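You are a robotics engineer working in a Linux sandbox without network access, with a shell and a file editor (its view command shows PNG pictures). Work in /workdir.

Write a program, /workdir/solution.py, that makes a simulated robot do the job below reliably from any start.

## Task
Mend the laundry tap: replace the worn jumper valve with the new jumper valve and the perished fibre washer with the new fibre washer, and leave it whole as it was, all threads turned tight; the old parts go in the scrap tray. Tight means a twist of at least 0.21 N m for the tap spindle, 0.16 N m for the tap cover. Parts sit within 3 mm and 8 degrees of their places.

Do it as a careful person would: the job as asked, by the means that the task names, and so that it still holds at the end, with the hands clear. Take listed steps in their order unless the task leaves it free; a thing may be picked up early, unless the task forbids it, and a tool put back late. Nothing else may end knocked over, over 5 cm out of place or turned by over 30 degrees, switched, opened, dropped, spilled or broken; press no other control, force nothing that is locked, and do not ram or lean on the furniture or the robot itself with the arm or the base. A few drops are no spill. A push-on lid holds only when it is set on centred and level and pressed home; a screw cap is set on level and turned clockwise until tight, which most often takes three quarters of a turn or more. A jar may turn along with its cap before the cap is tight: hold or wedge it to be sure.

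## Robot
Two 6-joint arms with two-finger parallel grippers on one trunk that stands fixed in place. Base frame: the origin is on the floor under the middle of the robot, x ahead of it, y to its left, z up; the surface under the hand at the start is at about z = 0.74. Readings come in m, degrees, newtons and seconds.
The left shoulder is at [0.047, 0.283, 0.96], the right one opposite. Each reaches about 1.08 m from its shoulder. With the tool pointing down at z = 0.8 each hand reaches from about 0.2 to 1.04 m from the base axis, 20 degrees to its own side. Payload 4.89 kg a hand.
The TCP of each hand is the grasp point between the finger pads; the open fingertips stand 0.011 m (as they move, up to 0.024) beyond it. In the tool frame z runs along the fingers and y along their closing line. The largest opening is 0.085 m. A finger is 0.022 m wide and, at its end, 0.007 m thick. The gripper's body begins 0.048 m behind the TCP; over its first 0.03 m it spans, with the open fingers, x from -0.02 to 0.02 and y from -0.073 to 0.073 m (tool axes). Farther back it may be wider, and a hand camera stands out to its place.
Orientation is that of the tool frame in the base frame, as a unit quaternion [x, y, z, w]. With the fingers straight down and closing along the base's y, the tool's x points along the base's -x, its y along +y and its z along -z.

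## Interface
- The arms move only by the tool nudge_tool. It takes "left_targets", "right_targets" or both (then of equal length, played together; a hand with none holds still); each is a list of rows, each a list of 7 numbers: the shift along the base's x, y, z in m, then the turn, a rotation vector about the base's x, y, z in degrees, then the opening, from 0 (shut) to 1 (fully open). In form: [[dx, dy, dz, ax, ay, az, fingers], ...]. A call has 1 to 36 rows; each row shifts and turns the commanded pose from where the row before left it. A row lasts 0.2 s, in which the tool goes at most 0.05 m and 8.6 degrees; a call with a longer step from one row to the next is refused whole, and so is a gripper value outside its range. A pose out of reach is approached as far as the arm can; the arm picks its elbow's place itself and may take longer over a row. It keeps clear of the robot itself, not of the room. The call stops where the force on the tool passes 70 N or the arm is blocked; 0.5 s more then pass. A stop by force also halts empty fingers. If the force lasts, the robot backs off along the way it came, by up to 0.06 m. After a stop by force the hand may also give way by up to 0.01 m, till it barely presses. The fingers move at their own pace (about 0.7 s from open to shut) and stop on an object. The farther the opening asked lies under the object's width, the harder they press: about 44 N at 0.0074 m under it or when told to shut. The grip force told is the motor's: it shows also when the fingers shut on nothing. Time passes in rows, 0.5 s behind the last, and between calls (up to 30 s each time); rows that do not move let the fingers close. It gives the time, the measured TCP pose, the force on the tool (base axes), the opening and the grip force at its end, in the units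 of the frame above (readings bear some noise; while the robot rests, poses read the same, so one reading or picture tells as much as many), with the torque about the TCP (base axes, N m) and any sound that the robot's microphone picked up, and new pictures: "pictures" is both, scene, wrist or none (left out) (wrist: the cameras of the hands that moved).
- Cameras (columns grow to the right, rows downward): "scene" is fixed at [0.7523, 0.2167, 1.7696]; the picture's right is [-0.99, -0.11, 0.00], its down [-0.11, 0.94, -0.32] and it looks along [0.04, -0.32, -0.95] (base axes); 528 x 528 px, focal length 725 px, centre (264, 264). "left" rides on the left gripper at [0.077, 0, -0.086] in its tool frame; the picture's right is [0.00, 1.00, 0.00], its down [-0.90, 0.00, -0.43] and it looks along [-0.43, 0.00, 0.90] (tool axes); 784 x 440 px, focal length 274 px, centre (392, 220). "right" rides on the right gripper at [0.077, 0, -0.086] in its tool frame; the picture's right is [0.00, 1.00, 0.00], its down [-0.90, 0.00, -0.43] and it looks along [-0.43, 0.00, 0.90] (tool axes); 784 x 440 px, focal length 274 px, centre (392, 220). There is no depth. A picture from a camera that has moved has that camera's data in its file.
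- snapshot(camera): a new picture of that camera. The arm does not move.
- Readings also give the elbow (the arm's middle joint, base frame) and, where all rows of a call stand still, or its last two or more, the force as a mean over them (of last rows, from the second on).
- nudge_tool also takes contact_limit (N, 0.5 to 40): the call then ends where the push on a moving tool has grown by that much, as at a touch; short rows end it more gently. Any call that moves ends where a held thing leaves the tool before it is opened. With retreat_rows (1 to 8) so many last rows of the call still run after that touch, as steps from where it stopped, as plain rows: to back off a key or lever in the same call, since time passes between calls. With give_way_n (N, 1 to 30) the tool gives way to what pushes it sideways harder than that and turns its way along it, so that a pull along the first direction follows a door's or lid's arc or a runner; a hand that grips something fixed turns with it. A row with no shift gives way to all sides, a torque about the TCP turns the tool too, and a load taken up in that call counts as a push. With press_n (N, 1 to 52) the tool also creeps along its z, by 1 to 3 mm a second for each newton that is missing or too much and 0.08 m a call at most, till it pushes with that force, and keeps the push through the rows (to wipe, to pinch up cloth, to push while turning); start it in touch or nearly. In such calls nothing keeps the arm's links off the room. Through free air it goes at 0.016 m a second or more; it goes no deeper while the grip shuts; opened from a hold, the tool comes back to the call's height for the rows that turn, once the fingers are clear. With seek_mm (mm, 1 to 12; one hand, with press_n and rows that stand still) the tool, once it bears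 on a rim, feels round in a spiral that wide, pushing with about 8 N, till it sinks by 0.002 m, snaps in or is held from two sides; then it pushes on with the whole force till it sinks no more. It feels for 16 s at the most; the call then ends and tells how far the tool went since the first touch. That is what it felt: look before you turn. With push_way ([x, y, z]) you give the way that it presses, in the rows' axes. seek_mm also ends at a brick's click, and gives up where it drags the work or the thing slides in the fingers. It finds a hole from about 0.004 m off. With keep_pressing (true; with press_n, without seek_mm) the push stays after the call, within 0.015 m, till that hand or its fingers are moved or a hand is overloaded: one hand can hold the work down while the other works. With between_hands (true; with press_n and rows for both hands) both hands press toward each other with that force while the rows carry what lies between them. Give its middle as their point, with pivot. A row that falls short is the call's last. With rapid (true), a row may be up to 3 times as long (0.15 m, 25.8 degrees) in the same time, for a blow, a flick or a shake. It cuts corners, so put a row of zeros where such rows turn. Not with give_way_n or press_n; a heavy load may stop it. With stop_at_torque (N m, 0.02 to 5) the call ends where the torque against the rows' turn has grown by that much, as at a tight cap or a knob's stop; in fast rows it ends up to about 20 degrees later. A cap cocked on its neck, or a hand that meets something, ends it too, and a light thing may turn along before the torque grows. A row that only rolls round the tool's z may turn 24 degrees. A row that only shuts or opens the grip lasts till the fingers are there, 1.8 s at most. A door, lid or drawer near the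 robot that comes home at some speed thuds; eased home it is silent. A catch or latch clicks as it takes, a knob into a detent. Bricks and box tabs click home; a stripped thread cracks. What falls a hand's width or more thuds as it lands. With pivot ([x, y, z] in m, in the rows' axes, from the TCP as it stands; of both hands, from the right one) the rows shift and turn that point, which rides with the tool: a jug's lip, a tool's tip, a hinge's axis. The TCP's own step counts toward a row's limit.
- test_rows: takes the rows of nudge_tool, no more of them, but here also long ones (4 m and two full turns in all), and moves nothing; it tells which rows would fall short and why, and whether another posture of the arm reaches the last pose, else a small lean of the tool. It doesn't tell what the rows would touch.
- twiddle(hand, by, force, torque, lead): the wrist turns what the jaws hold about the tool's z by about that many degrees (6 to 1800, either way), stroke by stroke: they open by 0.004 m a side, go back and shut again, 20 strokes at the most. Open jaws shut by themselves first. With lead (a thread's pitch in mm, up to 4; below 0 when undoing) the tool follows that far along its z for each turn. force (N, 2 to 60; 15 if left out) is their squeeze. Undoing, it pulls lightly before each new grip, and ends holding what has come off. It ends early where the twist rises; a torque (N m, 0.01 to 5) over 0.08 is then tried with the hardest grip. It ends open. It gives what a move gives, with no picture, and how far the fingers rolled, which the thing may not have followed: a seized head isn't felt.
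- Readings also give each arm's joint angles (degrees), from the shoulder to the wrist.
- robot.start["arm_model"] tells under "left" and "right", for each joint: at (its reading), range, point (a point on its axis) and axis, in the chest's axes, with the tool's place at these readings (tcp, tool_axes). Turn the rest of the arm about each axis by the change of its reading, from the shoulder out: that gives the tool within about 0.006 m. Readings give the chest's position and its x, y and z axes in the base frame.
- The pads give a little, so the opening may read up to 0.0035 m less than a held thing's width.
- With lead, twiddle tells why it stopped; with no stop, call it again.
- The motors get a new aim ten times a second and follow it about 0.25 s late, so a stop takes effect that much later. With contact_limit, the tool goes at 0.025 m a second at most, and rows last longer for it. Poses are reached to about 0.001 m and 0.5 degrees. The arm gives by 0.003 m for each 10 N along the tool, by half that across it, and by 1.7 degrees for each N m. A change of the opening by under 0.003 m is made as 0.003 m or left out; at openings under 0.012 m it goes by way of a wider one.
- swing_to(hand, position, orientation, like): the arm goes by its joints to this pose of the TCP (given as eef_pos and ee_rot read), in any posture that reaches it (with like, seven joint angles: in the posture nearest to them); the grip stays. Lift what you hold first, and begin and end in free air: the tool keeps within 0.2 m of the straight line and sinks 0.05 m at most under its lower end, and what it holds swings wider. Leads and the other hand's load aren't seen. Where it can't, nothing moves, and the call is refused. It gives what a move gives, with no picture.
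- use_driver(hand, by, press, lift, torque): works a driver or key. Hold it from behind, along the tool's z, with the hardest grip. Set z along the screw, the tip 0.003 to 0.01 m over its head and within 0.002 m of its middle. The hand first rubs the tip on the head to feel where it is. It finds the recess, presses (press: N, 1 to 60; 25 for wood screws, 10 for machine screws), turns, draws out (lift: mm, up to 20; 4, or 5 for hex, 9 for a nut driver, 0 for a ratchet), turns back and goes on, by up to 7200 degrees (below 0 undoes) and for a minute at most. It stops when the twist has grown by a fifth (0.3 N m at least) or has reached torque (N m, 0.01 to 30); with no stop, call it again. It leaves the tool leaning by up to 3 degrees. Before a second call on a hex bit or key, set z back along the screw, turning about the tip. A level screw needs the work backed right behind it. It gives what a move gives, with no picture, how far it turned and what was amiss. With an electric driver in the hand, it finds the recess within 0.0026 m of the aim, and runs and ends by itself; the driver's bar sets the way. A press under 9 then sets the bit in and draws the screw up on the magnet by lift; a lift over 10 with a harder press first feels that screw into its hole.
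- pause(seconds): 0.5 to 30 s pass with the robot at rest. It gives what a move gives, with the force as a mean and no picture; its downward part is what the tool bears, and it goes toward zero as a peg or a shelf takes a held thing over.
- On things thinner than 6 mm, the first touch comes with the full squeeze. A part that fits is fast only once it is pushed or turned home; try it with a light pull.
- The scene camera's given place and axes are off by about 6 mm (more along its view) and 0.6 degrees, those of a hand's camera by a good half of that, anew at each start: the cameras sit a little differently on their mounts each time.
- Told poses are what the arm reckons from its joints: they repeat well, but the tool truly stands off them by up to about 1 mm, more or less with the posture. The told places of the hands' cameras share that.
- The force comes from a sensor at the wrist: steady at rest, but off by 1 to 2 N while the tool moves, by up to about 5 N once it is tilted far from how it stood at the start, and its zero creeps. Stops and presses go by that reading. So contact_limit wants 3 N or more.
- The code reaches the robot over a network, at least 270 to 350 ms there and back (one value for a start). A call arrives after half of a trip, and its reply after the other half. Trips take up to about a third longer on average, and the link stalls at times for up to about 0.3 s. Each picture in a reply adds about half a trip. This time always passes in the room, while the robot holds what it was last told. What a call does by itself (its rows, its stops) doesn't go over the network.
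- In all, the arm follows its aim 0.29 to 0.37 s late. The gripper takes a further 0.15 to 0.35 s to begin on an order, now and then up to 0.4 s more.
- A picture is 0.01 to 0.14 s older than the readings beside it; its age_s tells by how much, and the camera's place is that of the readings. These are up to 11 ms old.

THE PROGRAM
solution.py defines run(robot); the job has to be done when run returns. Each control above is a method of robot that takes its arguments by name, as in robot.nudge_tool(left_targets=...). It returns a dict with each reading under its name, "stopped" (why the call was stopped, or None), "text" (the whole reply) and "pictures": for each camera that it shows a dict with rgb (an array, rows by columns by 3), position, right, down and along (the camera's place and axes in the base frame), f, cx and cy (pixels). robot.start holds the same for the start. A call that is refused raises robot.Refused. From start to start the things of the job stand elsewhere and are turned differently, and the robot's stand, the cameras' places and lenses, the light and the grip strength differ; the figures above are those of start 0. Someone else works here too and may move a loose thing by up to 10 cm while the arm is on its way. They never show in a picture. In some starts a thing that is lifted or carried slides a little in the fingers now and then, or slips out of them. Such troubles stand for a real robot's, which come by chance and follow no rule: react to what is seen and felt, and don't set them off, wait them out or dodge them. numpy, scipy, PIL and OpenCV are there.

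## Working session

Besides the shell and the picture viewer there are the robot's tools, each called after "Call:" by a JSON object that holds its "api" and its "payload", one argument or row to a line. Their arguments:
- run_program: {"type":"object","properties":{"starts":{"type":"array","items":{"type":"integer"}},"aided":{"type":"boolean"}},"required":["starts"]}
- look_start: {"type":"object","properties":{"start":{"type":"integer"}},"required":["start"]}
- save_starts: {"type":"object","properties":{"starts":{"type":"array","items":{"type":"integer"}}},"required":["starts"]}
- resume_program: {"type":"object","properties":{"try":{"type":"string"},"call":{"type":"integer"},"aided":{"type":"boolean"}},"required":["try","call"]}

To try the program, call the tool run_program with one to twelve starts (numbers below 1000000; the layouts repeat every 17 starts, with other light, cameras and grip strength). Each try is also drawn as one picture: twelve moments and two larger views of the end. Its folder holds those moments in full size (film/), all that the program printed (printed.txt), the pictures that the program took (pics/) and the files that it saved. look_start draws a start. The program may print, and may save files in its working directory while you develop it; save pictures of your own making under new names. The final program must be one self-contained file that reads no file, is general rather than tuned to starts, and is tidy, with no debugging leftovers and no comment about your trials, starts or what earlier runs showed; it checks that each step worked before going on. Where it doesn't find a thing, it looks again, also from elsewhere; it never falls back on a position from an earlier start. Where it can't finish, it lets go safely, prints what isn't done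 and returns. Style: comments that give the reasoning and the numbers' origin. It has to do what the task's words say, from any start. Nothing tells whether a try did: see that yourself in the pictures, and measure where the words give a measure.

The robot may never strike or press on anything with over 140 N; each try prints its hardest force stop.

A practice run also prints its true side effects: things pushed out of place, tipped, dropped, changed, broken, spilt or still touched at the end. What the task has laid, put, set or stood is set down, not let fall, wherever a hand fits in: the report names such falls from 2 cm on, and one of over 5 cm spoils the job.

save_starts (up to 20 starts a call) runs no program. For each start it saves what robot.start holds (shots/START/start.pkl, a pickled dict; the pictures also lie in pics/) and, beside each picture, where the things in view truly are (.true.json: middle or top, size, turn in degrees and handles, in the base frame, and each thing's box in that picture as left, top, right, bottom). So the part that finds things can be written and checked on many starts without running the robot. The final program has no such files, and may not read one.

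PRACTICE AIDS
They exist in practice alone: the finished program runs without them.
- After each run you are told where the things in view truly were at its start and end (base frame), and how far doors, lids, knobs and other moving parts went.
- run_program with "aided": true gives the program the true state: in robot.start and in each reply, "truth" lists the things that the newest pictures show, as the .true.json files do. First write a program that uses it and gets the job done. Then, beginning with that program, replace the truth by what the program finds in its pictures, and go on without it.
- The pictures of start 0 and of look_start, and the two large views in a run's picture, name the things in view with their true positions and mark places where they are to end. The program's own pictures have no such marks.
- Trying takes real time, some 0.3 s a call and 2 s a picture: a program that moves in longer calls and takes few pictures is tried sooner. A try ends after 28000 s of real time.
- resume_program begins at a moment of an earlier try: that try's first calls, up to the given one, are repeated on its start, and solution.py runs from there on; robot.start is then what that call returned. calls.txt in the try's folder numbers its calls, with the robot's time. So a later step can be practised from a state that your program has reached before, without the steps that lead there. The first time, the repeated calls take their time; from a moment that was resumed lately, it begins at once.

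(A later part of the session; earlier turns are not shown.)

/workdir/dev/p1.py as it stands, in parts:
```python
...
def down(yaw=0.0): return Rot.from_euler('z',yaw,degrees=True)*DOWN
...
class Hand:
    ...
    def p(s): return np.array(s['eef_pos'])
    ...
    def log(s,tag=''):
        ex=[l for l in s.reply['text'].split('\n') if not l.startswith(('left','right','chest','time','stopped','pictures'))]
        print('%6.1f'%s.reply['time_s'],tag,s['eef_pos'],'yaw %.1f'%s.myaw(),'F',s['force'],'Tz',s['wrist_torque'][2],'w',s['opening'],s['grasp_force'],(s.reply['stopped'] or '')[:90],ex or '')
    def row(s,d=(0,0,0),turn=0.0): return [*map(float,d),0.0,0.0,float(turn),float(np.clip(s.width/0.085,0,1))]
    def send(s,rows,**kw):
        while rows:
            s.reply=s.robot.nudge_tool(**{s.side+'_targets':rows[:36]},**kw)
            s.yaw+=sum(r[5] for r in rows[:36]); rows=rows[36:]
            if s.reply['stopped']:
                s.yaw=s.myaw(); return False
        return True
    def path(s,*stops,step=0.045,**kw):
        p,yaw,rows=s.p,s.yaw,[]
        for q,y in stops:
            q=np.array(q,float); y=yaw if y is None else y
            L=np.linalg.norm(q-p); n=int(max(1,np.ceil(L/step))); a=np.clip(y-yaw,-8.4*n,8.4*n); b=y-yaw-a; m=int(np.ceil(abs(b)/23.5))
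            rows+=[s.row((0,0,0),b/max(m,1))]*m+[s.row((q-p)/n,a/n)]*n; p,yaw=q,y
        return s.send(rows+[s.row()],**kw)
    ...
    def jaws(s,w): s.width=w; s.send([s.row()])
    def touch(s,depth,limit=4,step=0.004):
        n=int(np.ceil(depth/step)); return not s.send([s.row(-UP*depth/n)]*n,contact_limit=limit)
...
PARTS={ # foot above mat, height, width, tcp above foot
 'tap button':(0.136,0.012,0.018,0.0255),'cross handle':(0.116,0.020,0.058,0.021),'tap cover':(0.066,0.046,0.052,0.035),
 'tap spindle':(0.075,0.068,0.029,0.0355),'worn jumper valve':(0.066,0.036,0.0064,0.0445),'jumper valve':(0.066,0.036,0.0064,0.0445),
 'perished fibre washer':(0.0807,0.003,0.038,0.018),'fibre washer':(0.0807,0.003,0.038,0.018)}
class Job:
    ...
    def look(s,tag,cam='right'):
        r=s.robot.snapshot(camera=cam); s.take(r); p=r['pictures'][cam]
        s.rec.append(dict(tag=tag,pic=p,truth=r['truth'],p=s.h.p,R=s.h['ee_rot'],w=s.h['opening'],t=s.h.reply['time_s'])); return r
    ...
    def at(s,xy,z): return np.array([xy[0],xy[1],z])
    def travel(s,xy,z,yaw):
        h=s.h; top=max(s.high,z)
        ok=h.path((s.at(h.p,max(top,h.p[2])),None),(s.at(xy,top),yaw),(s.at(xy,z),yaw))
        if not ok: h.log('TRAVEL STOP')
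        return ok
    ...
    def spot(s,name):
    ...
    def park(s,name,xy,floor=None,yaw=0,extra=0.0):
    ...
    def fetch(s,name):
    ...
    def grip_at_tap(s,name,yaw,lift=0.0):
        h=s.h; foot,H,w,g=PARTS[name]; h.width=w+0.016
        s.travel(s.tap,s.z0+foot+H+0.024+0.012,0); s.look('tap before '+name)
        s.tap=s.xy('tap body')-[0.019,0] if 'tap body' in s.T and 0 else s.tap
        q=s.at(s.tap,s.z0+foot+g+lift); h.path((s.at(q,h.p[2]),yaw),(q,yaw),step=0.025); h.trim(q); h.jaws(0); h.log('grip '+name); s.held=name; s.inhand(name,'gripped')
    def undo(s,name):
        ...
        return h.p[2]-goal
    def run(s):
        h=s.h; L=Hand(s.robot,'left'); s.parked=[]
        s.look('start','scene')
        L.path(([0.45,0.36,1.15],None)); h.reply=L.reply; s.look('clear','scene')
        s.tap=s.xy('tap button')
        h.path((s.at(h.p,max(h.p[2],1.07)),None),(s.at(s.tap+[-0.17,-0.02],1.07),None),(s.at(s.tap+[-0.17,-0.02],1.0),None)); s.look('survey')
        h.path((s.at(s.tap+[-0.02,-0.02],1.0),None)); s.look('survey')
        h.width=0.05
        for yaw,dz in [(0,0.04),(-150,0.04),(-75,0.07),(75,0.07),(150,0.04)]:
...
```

View /tmp/m.png

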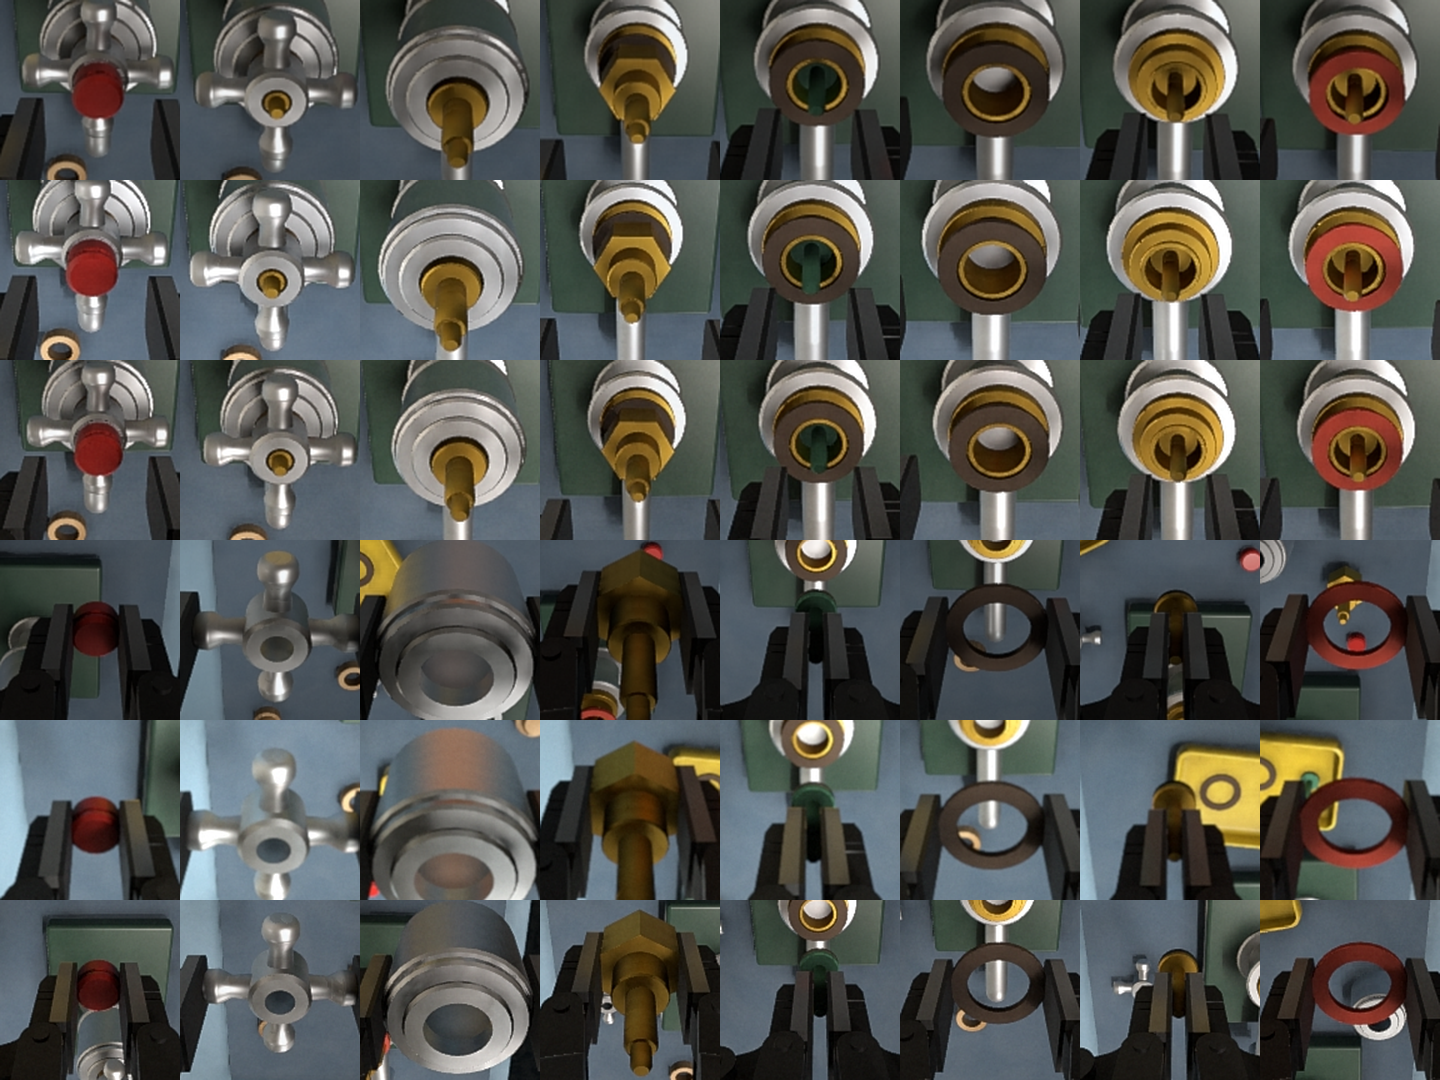

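View /tmp/n.png

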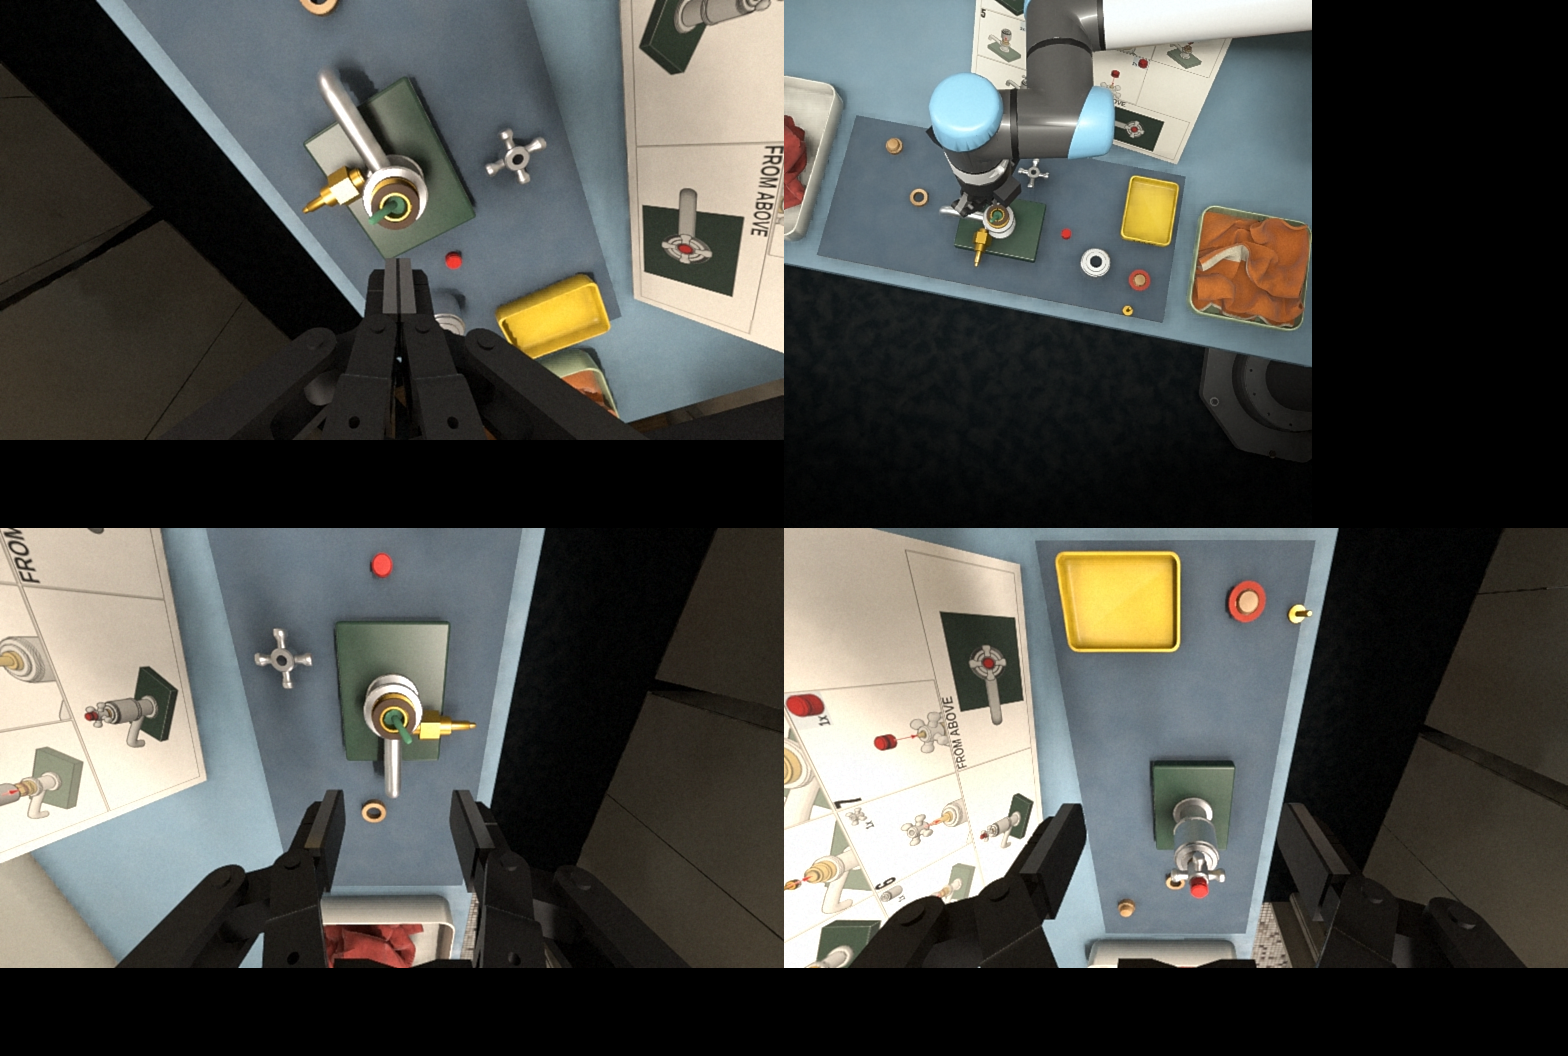

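```bash
cd /workdir; python - <<'EOF'
s=open('dev/p1.py').read()
s=s[:s.index('    def run(s):')]
s+='''
    def turn(s,h,rv,d=(0,0,0)):
        rv=np.array(rv,float); d=np.array(d,float); n=int(max(1,np.ceil(np.linalg.norm(rv)/8.4),np.ceil(np.linalg.norm(d)/0.04)))
        y=h.yaw; h.send([[*map(float,d/n),*map(float,rv/n),float(np.clip(h.width/0.085,0,1))]]*n+[h.row()]); h.yaw=y
    def survey(s,tag):
        h=s.h; h.width=0.085; h.path((s.at(h.p,max(h.p[2],s.z0+0.21)),None))
        for dx,dy,yaw in [(-0.32,-0.02,0),(-0.22,-0.09,0),(-0.14,0.04,0),(-0.04,-0.09,0),(-0.03,0.05,0),(0.02,-0.03,0),(-0.02,-0.03,150)]:
            h.path((s.at(s.tap+[dx,dy],s.z0+0.21),yaw)); s.look(tag)
        s.look(tag+' scene','scene')
    def close(s,name):
        h=s.h; c=np.array(s.T[name]['centre'])
        if c[2]<0.7 or np.hypot(c[0]-0.06,c[1]+0.42)>0.88: return
        low=np.linalg.norm(c[:2]-s.tap)>0.14 and c[1]>s.tap[1]-0.10
        for yaw in (-100,0,100):
            back=0.045 if low else (0.07 if c[2]<0.8 else 0.05)
            xy=c[:2]+down(yaw).apply([back-0.077,0,0])[:2]
            s.travel(xy,s.z0+(0.11 if low else 0.18),yaw); s.look('close '+name)
    def present(s,name):
        h=s.h; L=s.L; foot,H,w,g=PARTS[name]
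        z=1.06+g-H/2
        h.path((s.at(h.p,z),None),([0.62,-0.16,z],90),([0.62,-0.05,z],90)); s.look('side '+name,'left'); s.look('sideR '+name)
        h.path(([0.62,-0.10,z],90)); s.turn(h,[55,0,0],[0,0.02,-(g-H/2)*0.4]); s.look('below '+name,'left'); s.turn(h,[-55,0,0],[0,-0.08,0])
    def run(s):
        import os; st=int(os.getcwd().split('start')[-1]); rng=np.random.default_rng(st); geo=st==122
        h=s.h; L=s.L=Hand(s.robot,'left'); s.parked=[]
        s.look('start','scene')
        L.path(([0.45,0.36,1.15],None)); h.reply=L.reply; s.look('clear','scene')
        s.tap=s.xy('tap button')
        h.path((s.at(h.p,max(h.p[2],1.07)),None),(s.at(s.tap+[-0.17,-0.02],1.07),None))
        s.survey('survey0')
        h.width=0.085
        for yaw,x,y,dz in [(0,0,0,0.04),(-75,-0.05,0.03,0.05),(-150,0,0,0.04),(-150,-0.02,-0.05,0.10),(0,-0.05,0,0.10),(75,-0.05,-0.04,0.04),(150,0,0.03,0.06)]:
            off=down(yaw).apply([x,y,0])
            h.path((s.at(s.tap+off[:2],0.897+dz),yaw)); s.look('calib')
        h.width=0; h.path((s.at(s.tap,0.897+0.034),0)); h.touch(0.02); h.log('touch button')
        h.path((h.p+UP*0.012,None))
        if geo:
            h.path((s.at(h.p,1.06),None),([0.62,-0.2,1.06],0))
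            R=Rot.from_matrix(np.array([[0,0,1],[-1,0,0],[0,-1,0]]).T)
            r=s.robot.swing_to(hand='left',position=[0.62,0.10,0.983],orientation=R.as_quat().tolist()); L.reply=r; print(r['text'][:400])
            for yaw in (0,90):
                for w in (0.085,0.04,0.0):
                    h.width=w; h.path(([0.62,-0.07,1.0],yaw)); s.look('hand %d %.3f'%(yaw,w),'left')
            h.path(([0.62,-0.2,1.06],0)); L.path(([0.62,-0.046,0.983],None)); L.log('left')
        s.grip_at_tap('tap button',0); z=h.p[2]
        for i in range(12):
            h.send([h.row(UP*(0.003 if i==0 else 0.001))])
            if h.p[2]>z+0.003: break
        order=['tap button','cross handle','tap cover','tap spindle','worn jumper valve','perished fibre washer','jumper valve','fibre washer']
        lodge=order[st%6] if st%2 or st%3==0 else None
        if st%12 in (1,3): lodge=None
        done=[]
        for name in order:
            foot,H,w,g=PARTS[name]
            if name in ('tap cover','tap spindle'): s.undo(name)
            elif name in ('jumper valve','fibre washer'):
                try: s.fetch(name)
                except Fail: done.append(name); continue
            elif name!='tap button': s.grip_at_tap(name,0)
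            done.append(name)
            if geo:
                s.present(name); s.park(name,s.spot(name)); continue
            if name==lodge:
                top=0.143 if order.index(name)<3 else 0.102 if name!='worn jumper valve' else 0.084
                h.path((s.at(s.tap,s.z0+top+g+0.012),None),step=0.015); a=rng.uniform(0,6.28)
                h.path((h.p+[0.004*np.cos(a),0.004*np.sin(a),0],None)); h.jaws(0.085); s.robot.pause(seconds=2); s.held=None
                h.path((s.at(h.p,s.z0+0.2),0)); s.look('lodged'); t=s.T[name]; print('LODGE',t)
                if t['centre'][2]>0.81 or ('spindle' in name): break
                continue
            h.path((s.at(h.p,s.high),None),step=0.02)
            xy=s.tap+[rng.uniform(-0.27,-0.13),rng.uniform(-0.09,0.03)]
            s.travel(xy,s.z0+0.10+g,rng.uniform(-60,60)); s.look('held '+name)
            a=rng.uniform(0,6.28); rv=np.array([np.cos(a),np.sin(a),0])*rng.uniform(10,45)
            s.turn(h,rv,[0,0,-rng.uniform(0,0.04)]); s.look('heldtilt '+name); h.jaws(0.085); s.turn(h,-rv,[0,0,0.06]); s.held=None; s.robot.pause(seconds=2); s.look('dropped '+name)
        s.survey('survey1')
        for name in done: print('END',s.T[name]); s.close(name)
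        if 'tap spindle' in done and 'worn jumper valve' not in done: s.close('worn jumper valve')
def run(robot):
    import sys; so=sys.stdout; sys.stdout=open('log.txt','w',buffering=1)
    j=Job(robot)
    try: j.run(); print('DONE')
    except Fail as e: print('FAIL',e)
    finally:
        import pickle; pickle.dump(j.rec,open('rec.pkl','wb'))
        sys.stdout.close(); sys.stdout=so; print(open('log.txt').read()[-30:])
'''
open('dev/p2.py','w').write(s)
order=['tap button','cross handle','tap cover','tap spindle','worn jumper valve','perished fibre washer','jumper valve','fibre washer']
for st in range(121,150):
    lodge=order[st%6] if st%2 or st%3==0 else None
    if st%12 in (1,3): lodge=None
    print(st,st%17,lodge,end=' | ')
EOF
cp dev/p2.py solution.py; df -h /workdir | tail -1; du -sh runs
```

```text
121 2 None | 122 3 None | 123 4 None | 124 5 None | 125 6 perished fibre washer | 126 7 tap button | 127 8 cross handle | 128 9 None | 129 10 tap spindle | 130 11 None | 131 12 perished fibre washer | 132 13 tap button | 133 14 None | 134 15 None | 135 16 None | 136 0 None | 137 1 perished fibre washer | 138 2 tap button | 139 3 cross handle | 140 4 None | 141 5 tap spindle | 142 6 None | 143 7 perished fibre washer | 144 8 tap button | 145 9 None | 146 10 None | 147 11 None | 148 12 None | 149 13 perished fibre washer | /dev/vda        252G  2.8G   79G   4% /
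1.4G	runs
```

```bash
cd /workdir; python - <<'EOF'
s=open('dev/p2.py').read()
s=s.replace("""        lodge=order[st%6] if st%2 or st%3==0 else None
        if st%12 in (1,3): lodge=None
""","""        lodge={125:order[2],126:order[2],127:order[1],129:order[3],131:order[5],132:order[4]}.get(st)
""")
s=s.replace("""                try: s.fetch(name)
""","""                if s.T[name]['tilt']>10 or s.T[name]['centre'][1]<s.tap[1]-0.14: done.append(name); continue
                try: s.fetch(name)
""")
s=s.replace("if c[2]<0.7 or np.hypot(c[0]-0.06,c[1]+0.42)>0.88: return","if c[2]<0.7 or np.hypot(c[0]-0.06,c[1]+0.42)>0.88 or c[1]<s.tap[1]-0.21: return")
open('dev/p2.py','w').write(s)
EOF
cp dev/p2.py solution.py
```

```text
(no output)
```

Call:
{"api": "run_program", "payload": {
  "starts": [121,122,123,125,126,127,128,129,130,131,132,134],
  "aided": true
}}

```text
start 121: the program ran to its end; ended at 480 s after 270 calls; force stops 0; side effects: tap valve worn was dropped, not set down; picture: runs/025_start121/film.png
truly, at the start (base frame, m): jumper valve middle [0.76, -0.265, 0.767], turned -115.0 degrees; fibre washer middle [0.555, -0.118, 0.76], turned -180.0 degrees; cross handle middle [0.82, -0.168, 0.875], turned -180.0 degrees; tap cover middle [0.82, -0.168, 0.838], turned 180.0 degrees; tap button middle [0.82, -0.168, 0.891], turned -180.0 degrees; tap scrap top [0.559, -0.225, 0.753], turned 163.0 degrees; tap leaflet middle [0.748, -0.527, 0.873], turned 163.0 degrees; apricot towel middle [0.364, -0.17, 0.759], its own corners [[0.454, -0.084, 0.747], [0.271, -0.088, 0.747], [0.283, -0.265, 0.792], [0.456, -0.272, 0.747]], 30% lying open; towel basket middle [0.365, -0.178, 0.757], turned -180.0 degrees
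truly, at the end (base frame, m): jumper valve middle [0.706, -0.256, 0.755], turned -115.0 degrees; fibre washer middle [0.652, -0.139, 0.75], turned -170.0 degrees; cross handle middle [0.663, -0.222, 0.759], turned 137.0 degrees; tap cover middle [0.667, -0.069, 0.775], turned 112.0 degrees; worn jumper valve middle [0.638, -0.192, 0.755], turned 82.0 degrees; perished fibre washer middle [0.627, -0.222, 0.75], turned 60.0 degrees; tap scrap top [0.559, -0.226, 0.753], turned 163.0 degrees; scrap tray middle [0.559, -0.226, 0.76], turned 163.0 degrees; tap body middle [0.839, -0.168, 0.79], turned -180.0 degrees; tap board middle [0.82, -0.193, 0.753], turned -180.0 degrees; apricot towel middle [0.364, -0.17, 0.759], its own corners [[0.454, -0.084, 0.747], [0.271, -0.088, 0.747], [0.283, -0.265, 0.792], [0.456, -0.272, 0.747]], 30% lying open; towel basket middle [0.365, -0.178, 0.757], turned -180.0 degrees; tap leaflet middle [0.748, -0.527, 0.873], turned 163.0 degrees
_top_z': [0.749, 0.752]}
DONE

start 122: the program crashed; ended at 345 s after 191 calls; force stops 2, the hardest at 86 N; side effects: tap spindle is still touched; picture: runs/025_start122/film.png
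truly, at the start (base frame, m): jumper valve middle [0.65, -0.15, 0.767], turned -98.0 degrees; fibre washer middle [0.555, -0.068, 0.76], turned -180.0 degrees; cross handle middle [0.82, -0.118, 0.875], turned -180.0 degrees; tap spindle middle [0.82, -0.118, 0.858], turned -180.0 degrees; tap cover middle [0.82, -0.118, 0.838], turned 180.0 degrees; tap button middle [0.82, -0.118, 0.891], turned -180.0 degrees; tap scrap top [0.558, -0.198, 0.753], turned 180.0 degrees; tap leaflet middle [0.728, -0.429, 0.873], turned 177.0 degrees; scrap tray middle [0.558, -0.198, 0.76], turned 180.0 degrees
truly, at the end (base frame, m): jumper valve middle [0.65, -0.15, 0.767], turned -98.0 degrees; fibre washer middle [0.555, -0.068, 0.76], turned 180.0 degrees; cross handle middle [0.699, -0.208, 0.759], turned 180.0 degrees; tap spindle middle [0.82, -0.118, 0.864], turned -122.0 degrees; tap cover middle [0.861, -0.228, 0.772], turned 91.0 degrees; tap button middle [0.7, -0.108, 0.755], turned 166.0 degrees; perished fibre washer middle [0.82, -0.118, 0.831], turned 180.0 degrees; tap scrap top [0.558, -0.198, 0.753], turned 180.0 degrees; tap body middle [0.839, -0.118, 0.79], turned -180.0 degrees; tap board middle [0.82, -0.143, 0.753], turned 180.0 degrees; scrap tray middle [0.558, -0.198, 0.76], turned 180.0 degrees; tap leaflet middle [0.728, -0.429, 0.873], turned 177.0 degrees; apricot towel middle [0.364, -0.12, 0.759], its own corners [[0.454, -0.034, 0.747], [0.271, -0.038, 0.747], [0.283, -0.215, 0.792], [0.456, -0.222, 0.747]], 30% lying open; towel basket middle [0.365, -0.128, 0.757], turned -180.0 degrees
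far: 2, the hardest at 86 N']

Traceback (most recent call last):
  File "solution.py", line 236, in run
    try: j.run(); print('DONE')
         ~~~~~^^
  File "solution.py", line 214, in run
    elif name!='tap button': s.grip_at_tap(name,0)
                             ~~~~~~~~~~~~~^^^^^^^^
  File "solution.py", line 116, in grip_at_tap
    q=s.at(s.tap,s.z0+foot+g+lift); h.path((s.at(q,h.p[2]),yaw),(q,yaw),step=0.025); h.trim(q); h.jaws(0); h.log('grip '+name); s.held=name; s.inhand(name,'gripped')
                                                                                                                                             ~~~~~~~~^^^^^^^^^^^^^^^^
  File "solution.py", line 69, in inhand
    s.look(tag+' '+name); t=s.T[name]; d=np.array(t['centre'])-s.h.p; d[2]+=PARTS[name][3]-PARTS[name][1]/2
                            ~~~^^^^^^
KeyError: 'worn jumper valve'

start 123: the program ran to its end; ended at 300 s after 163 calls; force stops 2, the hardest at 92 N; side effects: tap spindle is still touched; picture: runs/025_start123/film.png
truly, at the start (base frame, m): jumper valve middle [0.842, -0.261, 0.767], turned 52.0 degrees; fibre washer middle [0.555, -0.118, 0.76], turned -180.0 degrees; cross handle middle [0.82, -0.168, 0.875], turned -180.0 degrees; tap cover middle [0.82, -0.168, 0.838], turned 180.0 degrees; tap button middle [0.82, -0.168, 0.891], turned -180.0 degrees; tap scrap top [0.699, -0.306, 0.753], turned 92.0 degrees; tap leaflet middle [0.694, -0.549, 0.873], turned 162.0 degrees; scrap tray middle [0.699, -0.306, 0.76], turned 92.0 degrees
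truly, at the end (base frame, m): jumper valve middle [0.842, -0.261, 0.767], turned 52.0 degrees; fibre washer middle [0.555, -0.118, 0.76], turned -180.0 degrees; cross handle middle [0.592, -0.362, 0.75], turned -75.0 degrees; tap spindle middle [0.82, -0.168, 0.864], turned -150.0 degrees; tap cover middle [0.82, -0.168, 0.843], turned -82.0 degrees; tap button middle [0.636, -0.248, 0.755], turned 151.0 degrees; tap scrap top [0.699, -0.306, 0.753], turned 92.0 degrees; tap body middle [0.839, -0.168, 0.79], turned -180.0 degrees; tap board middle [0.82, -0.193, 0.753], turned -180.0 degrees; scrap tray middle [0.699, -0.306, 0.76], turned 92.0 degrees; tap leaflet middle [0.694, -0.549, 0.873], turned 162.0 degrees
e hardest at 92 N']
FAIL undo

start 125: the program ran to its end; ended at 253 s after 143 calls; force stops 0; side effects: none; picture: runs/025_start125/film.png
truly, at the start (base frame, m): jumper valve middle [0.845, -0.26, 0.767], turned -13.0 degrees; fibre washer middle [0.555, -0.118, 0.76], turned -180.0 degrees; cross handle middle [0.82, -0.168, 0.875], turned -180.0 degrees; tap spindle middle [0.82, -0.168, 0.858], turned -180.0 degrees; tap cover middle [0.82, -0.168, 0.838], turned 180.0 degrees; tap button middle [0.82, -0.168, 0.891], turned -180.0 degrees; tap scrap top [0.603, -0.268, 0.753], turned 31.0 degrees; tap leaflet middle [0.809, -0.512, 0.873], turned 172.0 degrees; scrap tray middle [0.603, -0.268, 0.76], turned 31.0 degrees
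truly, at the end (base frame, m): jumper valve middle [0.845, -0.26, 0.767], turned -13.0 degrees; fibre washer middle [0.555, -0.118, 0.76], turned -180.0 degrees; cross handle middle [0.626, -0.096, 0.759], turned -105.0 degrees; tap spindle middle [0.82, -0.168, 0.858], turned -180.0 degrees; tap cover middle [0.82, -0.167, 0.848], turned -122.0 degrees; tap button middle [0.654, -0.189, 0.755], turned 165.0 degrees; tap scrap top [0.603, -0.268, 0.753], turned 31.0 degrees; tap body middle [0.839, -0.168, 0.79], turned -180.0 degrees; tap board middle [0.82, -0.193, 0.753], turned -180.0 degrees; scrap tray middle [0.603, -0.268, 0.76], turned 31.0 degrees; tap leaflet middle [0.809, -0.512, 0.873], turned 172.0 degrees
t_top_z': [0.82, 0.876]}
DONE

start 126: the program ran to its end; ended at 243 s after 140 calls; force stops 0; side effects: none; picture: runs/025_start126/film.png
truly, at the start (base frame, m): jumper valve middle [0.567, -0.299, 0.767], turned -126.0 degrees; fibre washer middle [0.555, -0.168, 0.76], turned -180.0 degrees; cross handle middle [0.82, -0.218, 0.875], turned -180.0 degrees; tap cover middle [0.82, -0.218, 0.838], turned 180.0 degrees; tap button middle [0.82, -0.218, 0.891], turned -180.0 degrees; tap scrap top [0.654, -0.24, 0.753], turned -7.0 degrees; scrap tray middle [0.654, -0.24, 0.76], turned -7.0 degrees; tap leaflet middle [0.779, -0.597, 0.873], turned -166.0 degrees
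truly, at the end (base frame, m): jumper valve middle [0.567, -0.299, 0.767], turned -126.0 degrees; fibre washer middle [0.555, -0.168, 0.76], turned 180.0 degrees; cross handle middle [0.608, -0.152, 0.759], turned -39.0 degrees; tap spindle middle [0.82, -0.218, 0.858], turned -179.0 degrees; tap cover middle [0.82, -0.218, 0.844], turned -124.0 degrees; tap button middle [0.529, -0.258, 0.758], turned -142.0 degrees; tap scrap top [0.653, -0.243, 0.753], turned -5.0 degrees; tap body middle [0.839, -0.218, 0.79], turned -180.0 degrees; tap board middle [0.82, -0.243, 0.753], turned -180.0 degrees; scrap tray middle [0.653, -0.243, 0.76], turned -5.0 degrees; tap leaflet middle [0.779, -0.597, 0.873], turned -166.0 degrees
_top_z': [0.821, 0.867]}
DONE

start 127: the program ran to its end; ended at 140 s after 96 calls; force stops 0; side effects: none; picture: runs/025_start127/film.png
truly, at the start (base frame, m): jumper valve middle [0.774, -0.243, 0.767], turned -109.0 degrees; fibre washer middle [0.555, -0.068, 0.76], turned -180.0 degrees; cross handle middle [0.82, -0.118, 0.875], turned -180.0 degrees; tap cover middle [0.82, -0.118, 0.838], turned 180.0 degrees; tap button middle [0.82, -0.118, 0.891], turned -180.0 degrees; tap scrap top [0.613, -0.231, 0.753], turned 91.0 degrees; tap leaflet middle [0.755, -0.495, 0.873], turned -166.0 degrees; scrap tray middle [0.613, -0.231, 0.76], turned 91.0 degrees; apricot towel middle [0.364, -0.12, 0.759], its own corners [[0.454, -0.034, 0.747], [0.271, -0.038, 0.747], [0.283, -0.215, 0.792], [0.456, -0.222, 0.747]], 30% lying open
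truly, at the end (base frame, m): jumper valve middle [0.774, -0.243, 0.767], turned -109.0 degrees; fibre washer middle [0.555, -0.068, 0.76], turned -180.0 degrees; cross handle middle [0.82, -0.118, 0.875], turned -177.0 degrees; tap spindle middle [0.82, -0.118, 0.858], turned -180.0 degrees; tap cover middle [0.82, -0.118, 0.838], turned -180.0 degrees; tap button middle [0.562, -0.177, 0.755], turned 164.0 degrees; tap scrap top [0.613, -0.231, 0.753], turned 91.0 degrees; tap body middle [0.839, -0.118, 0.79], turned -180.0 degrees; tap board middle [0.82, -0.143, 0.753], turned -180.0 degrees; scrap tray middle [0.613, -0.231, 0.76], turned 91.0 degrees; tap leaflet middle [0.755, -0.495, 0.873], turned -166.0 degrees
_top_z': [0.865, 0.885]}
DONE

start 128: the program ran to its end; ended at 457 s after 255 calls; force stops 0; side effects: none; picture: runs/025_start128/film.png
truly, at the start (base frame, m): jumper valve middle [0.688, -0.369, 0.746], turned -163.0 degrees; fibre washer middle [0.555, -0.118, 0.76], turned 180.0 degrees; cross handle middle [0.82, -0.168, 0.875], turned -180.0 degrees; tap cover middle [0.82, -0.168, 0.838], turned 180.0 degrees; tap button middle [0.82, -0.168, 0.891], turned -180.0 degrees; tap scrap top [0.558, -0.248, 0.753], turned 180.0 degrees; scrap tray middle [0.558, -0.248, 0.76], turned 180.0 degrees; tap leaflet middle [0.85, -0.515, 0.873], turned -169.0 degrees
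truly, at the end (base frame, m): jumper valve middle [0.688, -0.369, 0.746], turned -163.0 degrees; fibre washer middle [0.602, -0.185, 0.764], turned 138.0 degrees; cross handle middle [0.657, -0.145, 0.759], turned 161.0 degrees; tap spindle middle [0.535, -0.287, 0.772], turned -115.0 degrees; tap cover middle [0.691, -0.207, 0.775], turned 3.0 degrees; tap button middle [0.623, -0.227, 0.755], turned -174.0 degrees; worn jumper valve middle [0.59, -0.22, 0.759], turned 160.0 degrees; perished fibre washer middle [0.685, -0.15, 0.76], turned 105.0 degrees; tap scrap top [0.555, -0.249, 0.753], turned 179.0 degrees; scrap tray middle [0.555, -0.249, 0.76], turned 179.0 degrees; tap body middle [0.839, -0.168, 0.79], turned -180.0 degrees; apricot towel middle [0.364, -0.17, 0.759], its own corners [[0.454, -0.084, 0.747], [0.271, -0.088, 0.747], [0.283, -0.265, 0.792], [0.456, -0.272, 0.747]], 30% lying open; tap board middle [0.82, -0.193, 0.753], turned -180.0 degrees; towel basket middle [0.365, -0.178, 0.757], turned -180.0 degrees; tap leaflet middle [0.85, -0.515, 0.873], turned -169.0 degrees
t_top_z': [0.748, 0.78]}
DONE

start 129: the program ran to its end; ended at 348 s after 192 calls; force stops 0; side effects: none; picture: runs/025_start129/film.png
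truly, at the start (base frame, m): jumper valve middle [0.685, -0.264, 0.767], turned 49.0 degrees; fibre washer middle [0.555, -0.118, 0.76], turned -180.0 degrees; cross handle middle [0.82, -0.168, 0.875], turned -180.0 degrees; tap cover middle [0.82, -0.168, 0.838], turned 180.0 degrees; tap button middle [0.82, -0.168, 0.891], turned -180.0 degrees; tap scrap top [0.558, -0.248, 0.753], turned 180.0 degrees; scrap tray middle [0.558, -0.248, 0.76], turned 180.0 degrees; tap leaflet middle [0.703, -0.526, 0.873], turned -178.0 degrees; apricot towel middle [0.364, -0.17, 0.759], its own corners [[0.454, -0.084, 0.747], [0.271, -0.088, 0.747], [0.283, -0.265, 0.792], [0.456, -0.272, 0.747]], 30% lying open; towel basket middle [0.365, -0.178, 0.757], turned -180.0 degrees
truly, at the end (base frame, m): jumper valve middle [0.685, -0.264, 0.767], turned 49.0 degrees; fibre washer middle [0.555, -0.118, 0.76], turned -180.0 degrees; cross handle middle [0.668, -0.217, 0.759], turned -137.0 degrees; tap spindle middle [0.788, -0.089, 0.768], turned 33.0 degrees; tap cover middle [0.713, -0.177, 0.774], turned 113.0 degrees; tap button middle [0.714, -0.211, 0.758], turned -5.0 degrees; worn jumper valve middle [0.821, -0.16, 0.834], turned 175.0 degrees; perished fibre washer middle [0.82, -0.168, 0.831], turned -179.0 degrees; tap scrap top [0.558, -0.248, 0.753], turned -180.0 degrees; tap body middle [0.839, -0.168, 0.79], turned -180.0 degrees; tap board middle [0.82, -0.193, 0.753], turned -180.0 degrees; scrap tray middle [0.558, -0.248, 0.76], turned -180.0 degrees; tap leaflet middle [0.703, -0.526, 0.873], turned -178.0 degrees
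t_top_z': [0.74, 0.795]}
DONE

start 130: the program ran to its end; ended at 502 s after 273 calls; force stops 0; side effects: none; picture: runs/025_start130/film.png
truly, at the start (base frame, m): jumper valve middle [0.566, -0.011, 0.767], turned -72.0 degrees; fibre washer middle [0.555, -0.068, 0.76], turned -180.0 degrees; cross handle middle [0.82, -0.118, 0.875], turned -180.0 degrees; tap cover middle [0.82, -0.118, 0.838], turned 180.0 degrees; tap button middle [0.82, -0.118, 0.891], turned -180.0 degrees; tap scrap top [0.558, -0.198, 0.753], turned 180.0 degrees; tap leaflet middle [0.714, -0.429, 0.873], turned 172.0 degrees
truly, at the end (base frame, m): jumper valve middle [0.636, -0.093, 0.755], turned 75.0 degrees; fibre washer middle [0.549, -0.164, 0.754], turned -141.0 degrees; cross handle middle [0.6, -0.107, 0.759], turned 52.0 degrees; tap spindle middle [0.609, -0.145, 0.772], turned 10.0 degrees; tap cover middle [0.647, -0.209, 0.772], turned 140.0 degrees; tap button middle [0.668, -0.162, 0.755], turned 123.0 degrees; worn jumper valve middle [0.64, -0.18, 0.755], turned -78.0 degrees; perished fibre washer middle [0.577, -0.188, 0.754], turned -40.0 degrees; tap scrap top [0.556, -0.199, 0.753], turned -178.0 degrees; scrap tray middle [0.556, -0.199, 0.76], turned -178.0 degrees; apricot towel middle [0.364, -0.12, 0.759], its own corners [[0.454, -0.034, 0.747], [0.271, -0.038, 0.747], [0.283, -0.215, 0.792], [0.456, -0.222, 0.747]], 30% lying open; towel basket middle [0.365, -0.128, 0.757], turned -180.0 degrees; tap body middle [0.839, -0.118, 0.79], turned -180.0 degrees; tap board middle [0.82, -0.143, 0.753], turned -180.0 degrees; tap leaflet middle [0.714, -0.429, 0.873], turned 172.0 degrees
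_top_z': [0.753, 0.756]}
DONE

start 131: the program ran to its end; ended at 404 s after 215 calls; force stops 0; side effects: tap washer worn on the floor; tap washer worn was dropped, not set down; picture: runs/025_start131/film.png
truly, at the start (base frame, m): jumper valve middle [0.758, -0.198, 0.767], turned -165.0 degrees; fibre washer middle [0.555, -0.068, 0.76], turned -180.0 degrees; cross handle middle [0.82, -0.118, 0.875], turned -180.0 degrees; tap spindle middle [0.82, -0.118, 0.858], turned -180.0 degrees; tap cover middle [0.82, -0.118, 0.838], turned 180.0 degrees; tap button middle [0.82, -0.118, 0.891], turned -180.0 degrees; tap scrap top [0.572, -0.183, 0.753], turned -169.0 degrees; tap leaflet middle [0.719, -0.455, 0.873], turned 171.0 degrees
truly, at the end (base frame, m): jumper valve middle [0.758, -0.198, 0.767], turned -165.0 degrees; fibre washer middle [0.555, -0.068, 0.76], turned -180.0 degrees; cross handle middle [0.708, -0.127, 0.759], turned -147.0 degrees; tap spindle middle [0.615, -0.064, 0.763], turned 9.0 degrees; tap cover middle [0.76, -0.305, 0.765], turned 97.0 degrees; tap button middle [0.64, -0.133, 0.755], turned 159.0 degrees; worn jumper valve middle [0.659, -0.151, 0.755], turned -142.0 degrees; tap scrap top [0.569, -0.183, 0.753], turned -169.0 degrees; scrap tray middle [0.569, -0.183, 0.76], turned -169.0 degrees; tap body middle [0.839, -0.118, 0.79], turned -180.0 degrees; tap board middle [0.82, -0.143, 0.753], turned -180.0 degrees; apricot towel middle [0.364, -0.12, 0.759], its own corners [[0.454, -0.034, 0.747], [0.271, -0.038, 0.747], [0.283, -0.215, 0.792], [0.456, -0.222, 0.747]], 30% lying open; towel basket middle [0.365, -0.128, 0.757], turned -180.0 degrees; tap leaflet middle [0.719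, -0.455, 0.873], turned 171.0 degrees
top_z': [-0.006, 0.043]}
DONE

start 132: the program ran to its end; ended at 370 s after 200 calls; force stops 0; side effects: tap cover on the floor; picture: runs/025_start132/film.png
truly, at the start (base frame, m): jumper valve middle [0.664, -0.269, 0.767], turned 139.0 degrees; fibre washer middle [0.555, -0.068, 0.76], turned -180.0 degrees; cross handle middle [0.82, -0.118, 0.875], turned -180.0 degrees; tap cover middle [0.82, -0.118, 0.838], turned 180.0 degrees; tap button middle [0.82, -0.118, 0.891], turned -180.0 degrees; tap scrap top [0.658, -0.107, 0.753], turned -89.0 degrees; tap leaflet middle [0.696, -0.467, 0.873], turned -178.0 degrees
truly, at the end (base frame, m): jumper valve middle [0.664, -0.269, 0.767], turned 139.0 degrees; fibre washer middle [0.559, -0.059, 0.762], turned 175.0 degrees; cross handle middle [0.69, -0.1, 0.763], turned -140.0 degrees; tap spindle middle [0.655, -0.175, 0.763], turned -39.0 degrees; tap cover middle [0.535, 0.86, 0.025], turned 100.0 degrees; tap button middle [0.583, -0.095, 0.755], turned -147.0 degrees; worn jumper valve middle [0.82, -0.117, 0.833], turned -164.0 degrees; perished fibre washer middle [0.82, -0.118, 0.831], turned -180.0 degrees; tap scrap top [0.659, -0.106, 0.753], turned -89.0 degrees; tap body middle [0.839, -0.118, 0.79], turned -180.0 degrees; tap board middle [0.82, -0.143, 0.753], turned -180.0 degrees; scrap tray middle [0.659, -0.106, 0.76], turned -89.0 degrees; tap leaflet middle [0.696, -0.467, 0.873], turned -178.0 degrees
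_top_z': [0.815, 0.851]}
DONE

start 134: the program ran to its end; ended at 422 s after 239 calls; force stops 0; side effects: tap valve worn was dropped, not set down; picture: runs/025_start134/film.png
truly, at the start (base frame, m): jumper valve middle [0.481, -0.162, 0.757], turned 99.0 degrees; fibre washer middle [0.555, -0.118, 0.76], turned -180.0 degrees; cross handle middle [0.82, -0.168, 0.875], turned -180.0 degrees; tap cover middle [0.82, -0.168, 0.838], turned 180.0 degrees; tap button middle [0.82, -0.168, 0.891], turned -180.0 degrees; tap scrap top [0.592, -0.3, 0.753], turned 89.0 degrees; scrap tray middle [0.592, -0.3, 0.76], turned 89.0 degrees
truly, at the end (base frame, m): jumper valve middle [0.481, -0.162, 0.757], turned 99.0 degrees; fibre washer middle [0.556, -0.121, 0.764], turned -173.0 degrees; cross handle middle [0.655, -0.169, 0.759], turned 126.0 degrees; tap spindle middle [0.622, -0.142, 0.763], turned 158.0 degrees; tap cover middle [0.551, -0.201, 0.772], turned 114.0 degrees; tap button middle [0.724, -0.197, 0.755], turned -16.0 degrees; worn jumper valve middle [0.652, -0.218, 0.755], turned 156.0 degrees; perished fibre washer middle [0.693, -0.23, 0.75], turned 73.0 degrees; tap scrap top [0.592, -0.3, 0.753], turned 88.0 degrees; apricot towel middle [0.364, -0.17, 0.759], its own corners [[0.454, -0.084, 0.747], [0.27, -0.088, 0.747], [0.283, -0.265, 0.792], [0.456, -0.272, 0.747]], 30% lying open; towel basket middle [0.365, -0.178, 0.757], turned -180.0 degrees; scrap tray middle [0.592, -0.3, 0.76], turned 88.0 degrees; tap body middle [0.839, -0.168, 0.79], turned -180.0 degrees; tap board middle [0.82, -0.193, 0.753], turned -180.0 degrees
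_top_z': [0.755, 0.774]}
DONE
```

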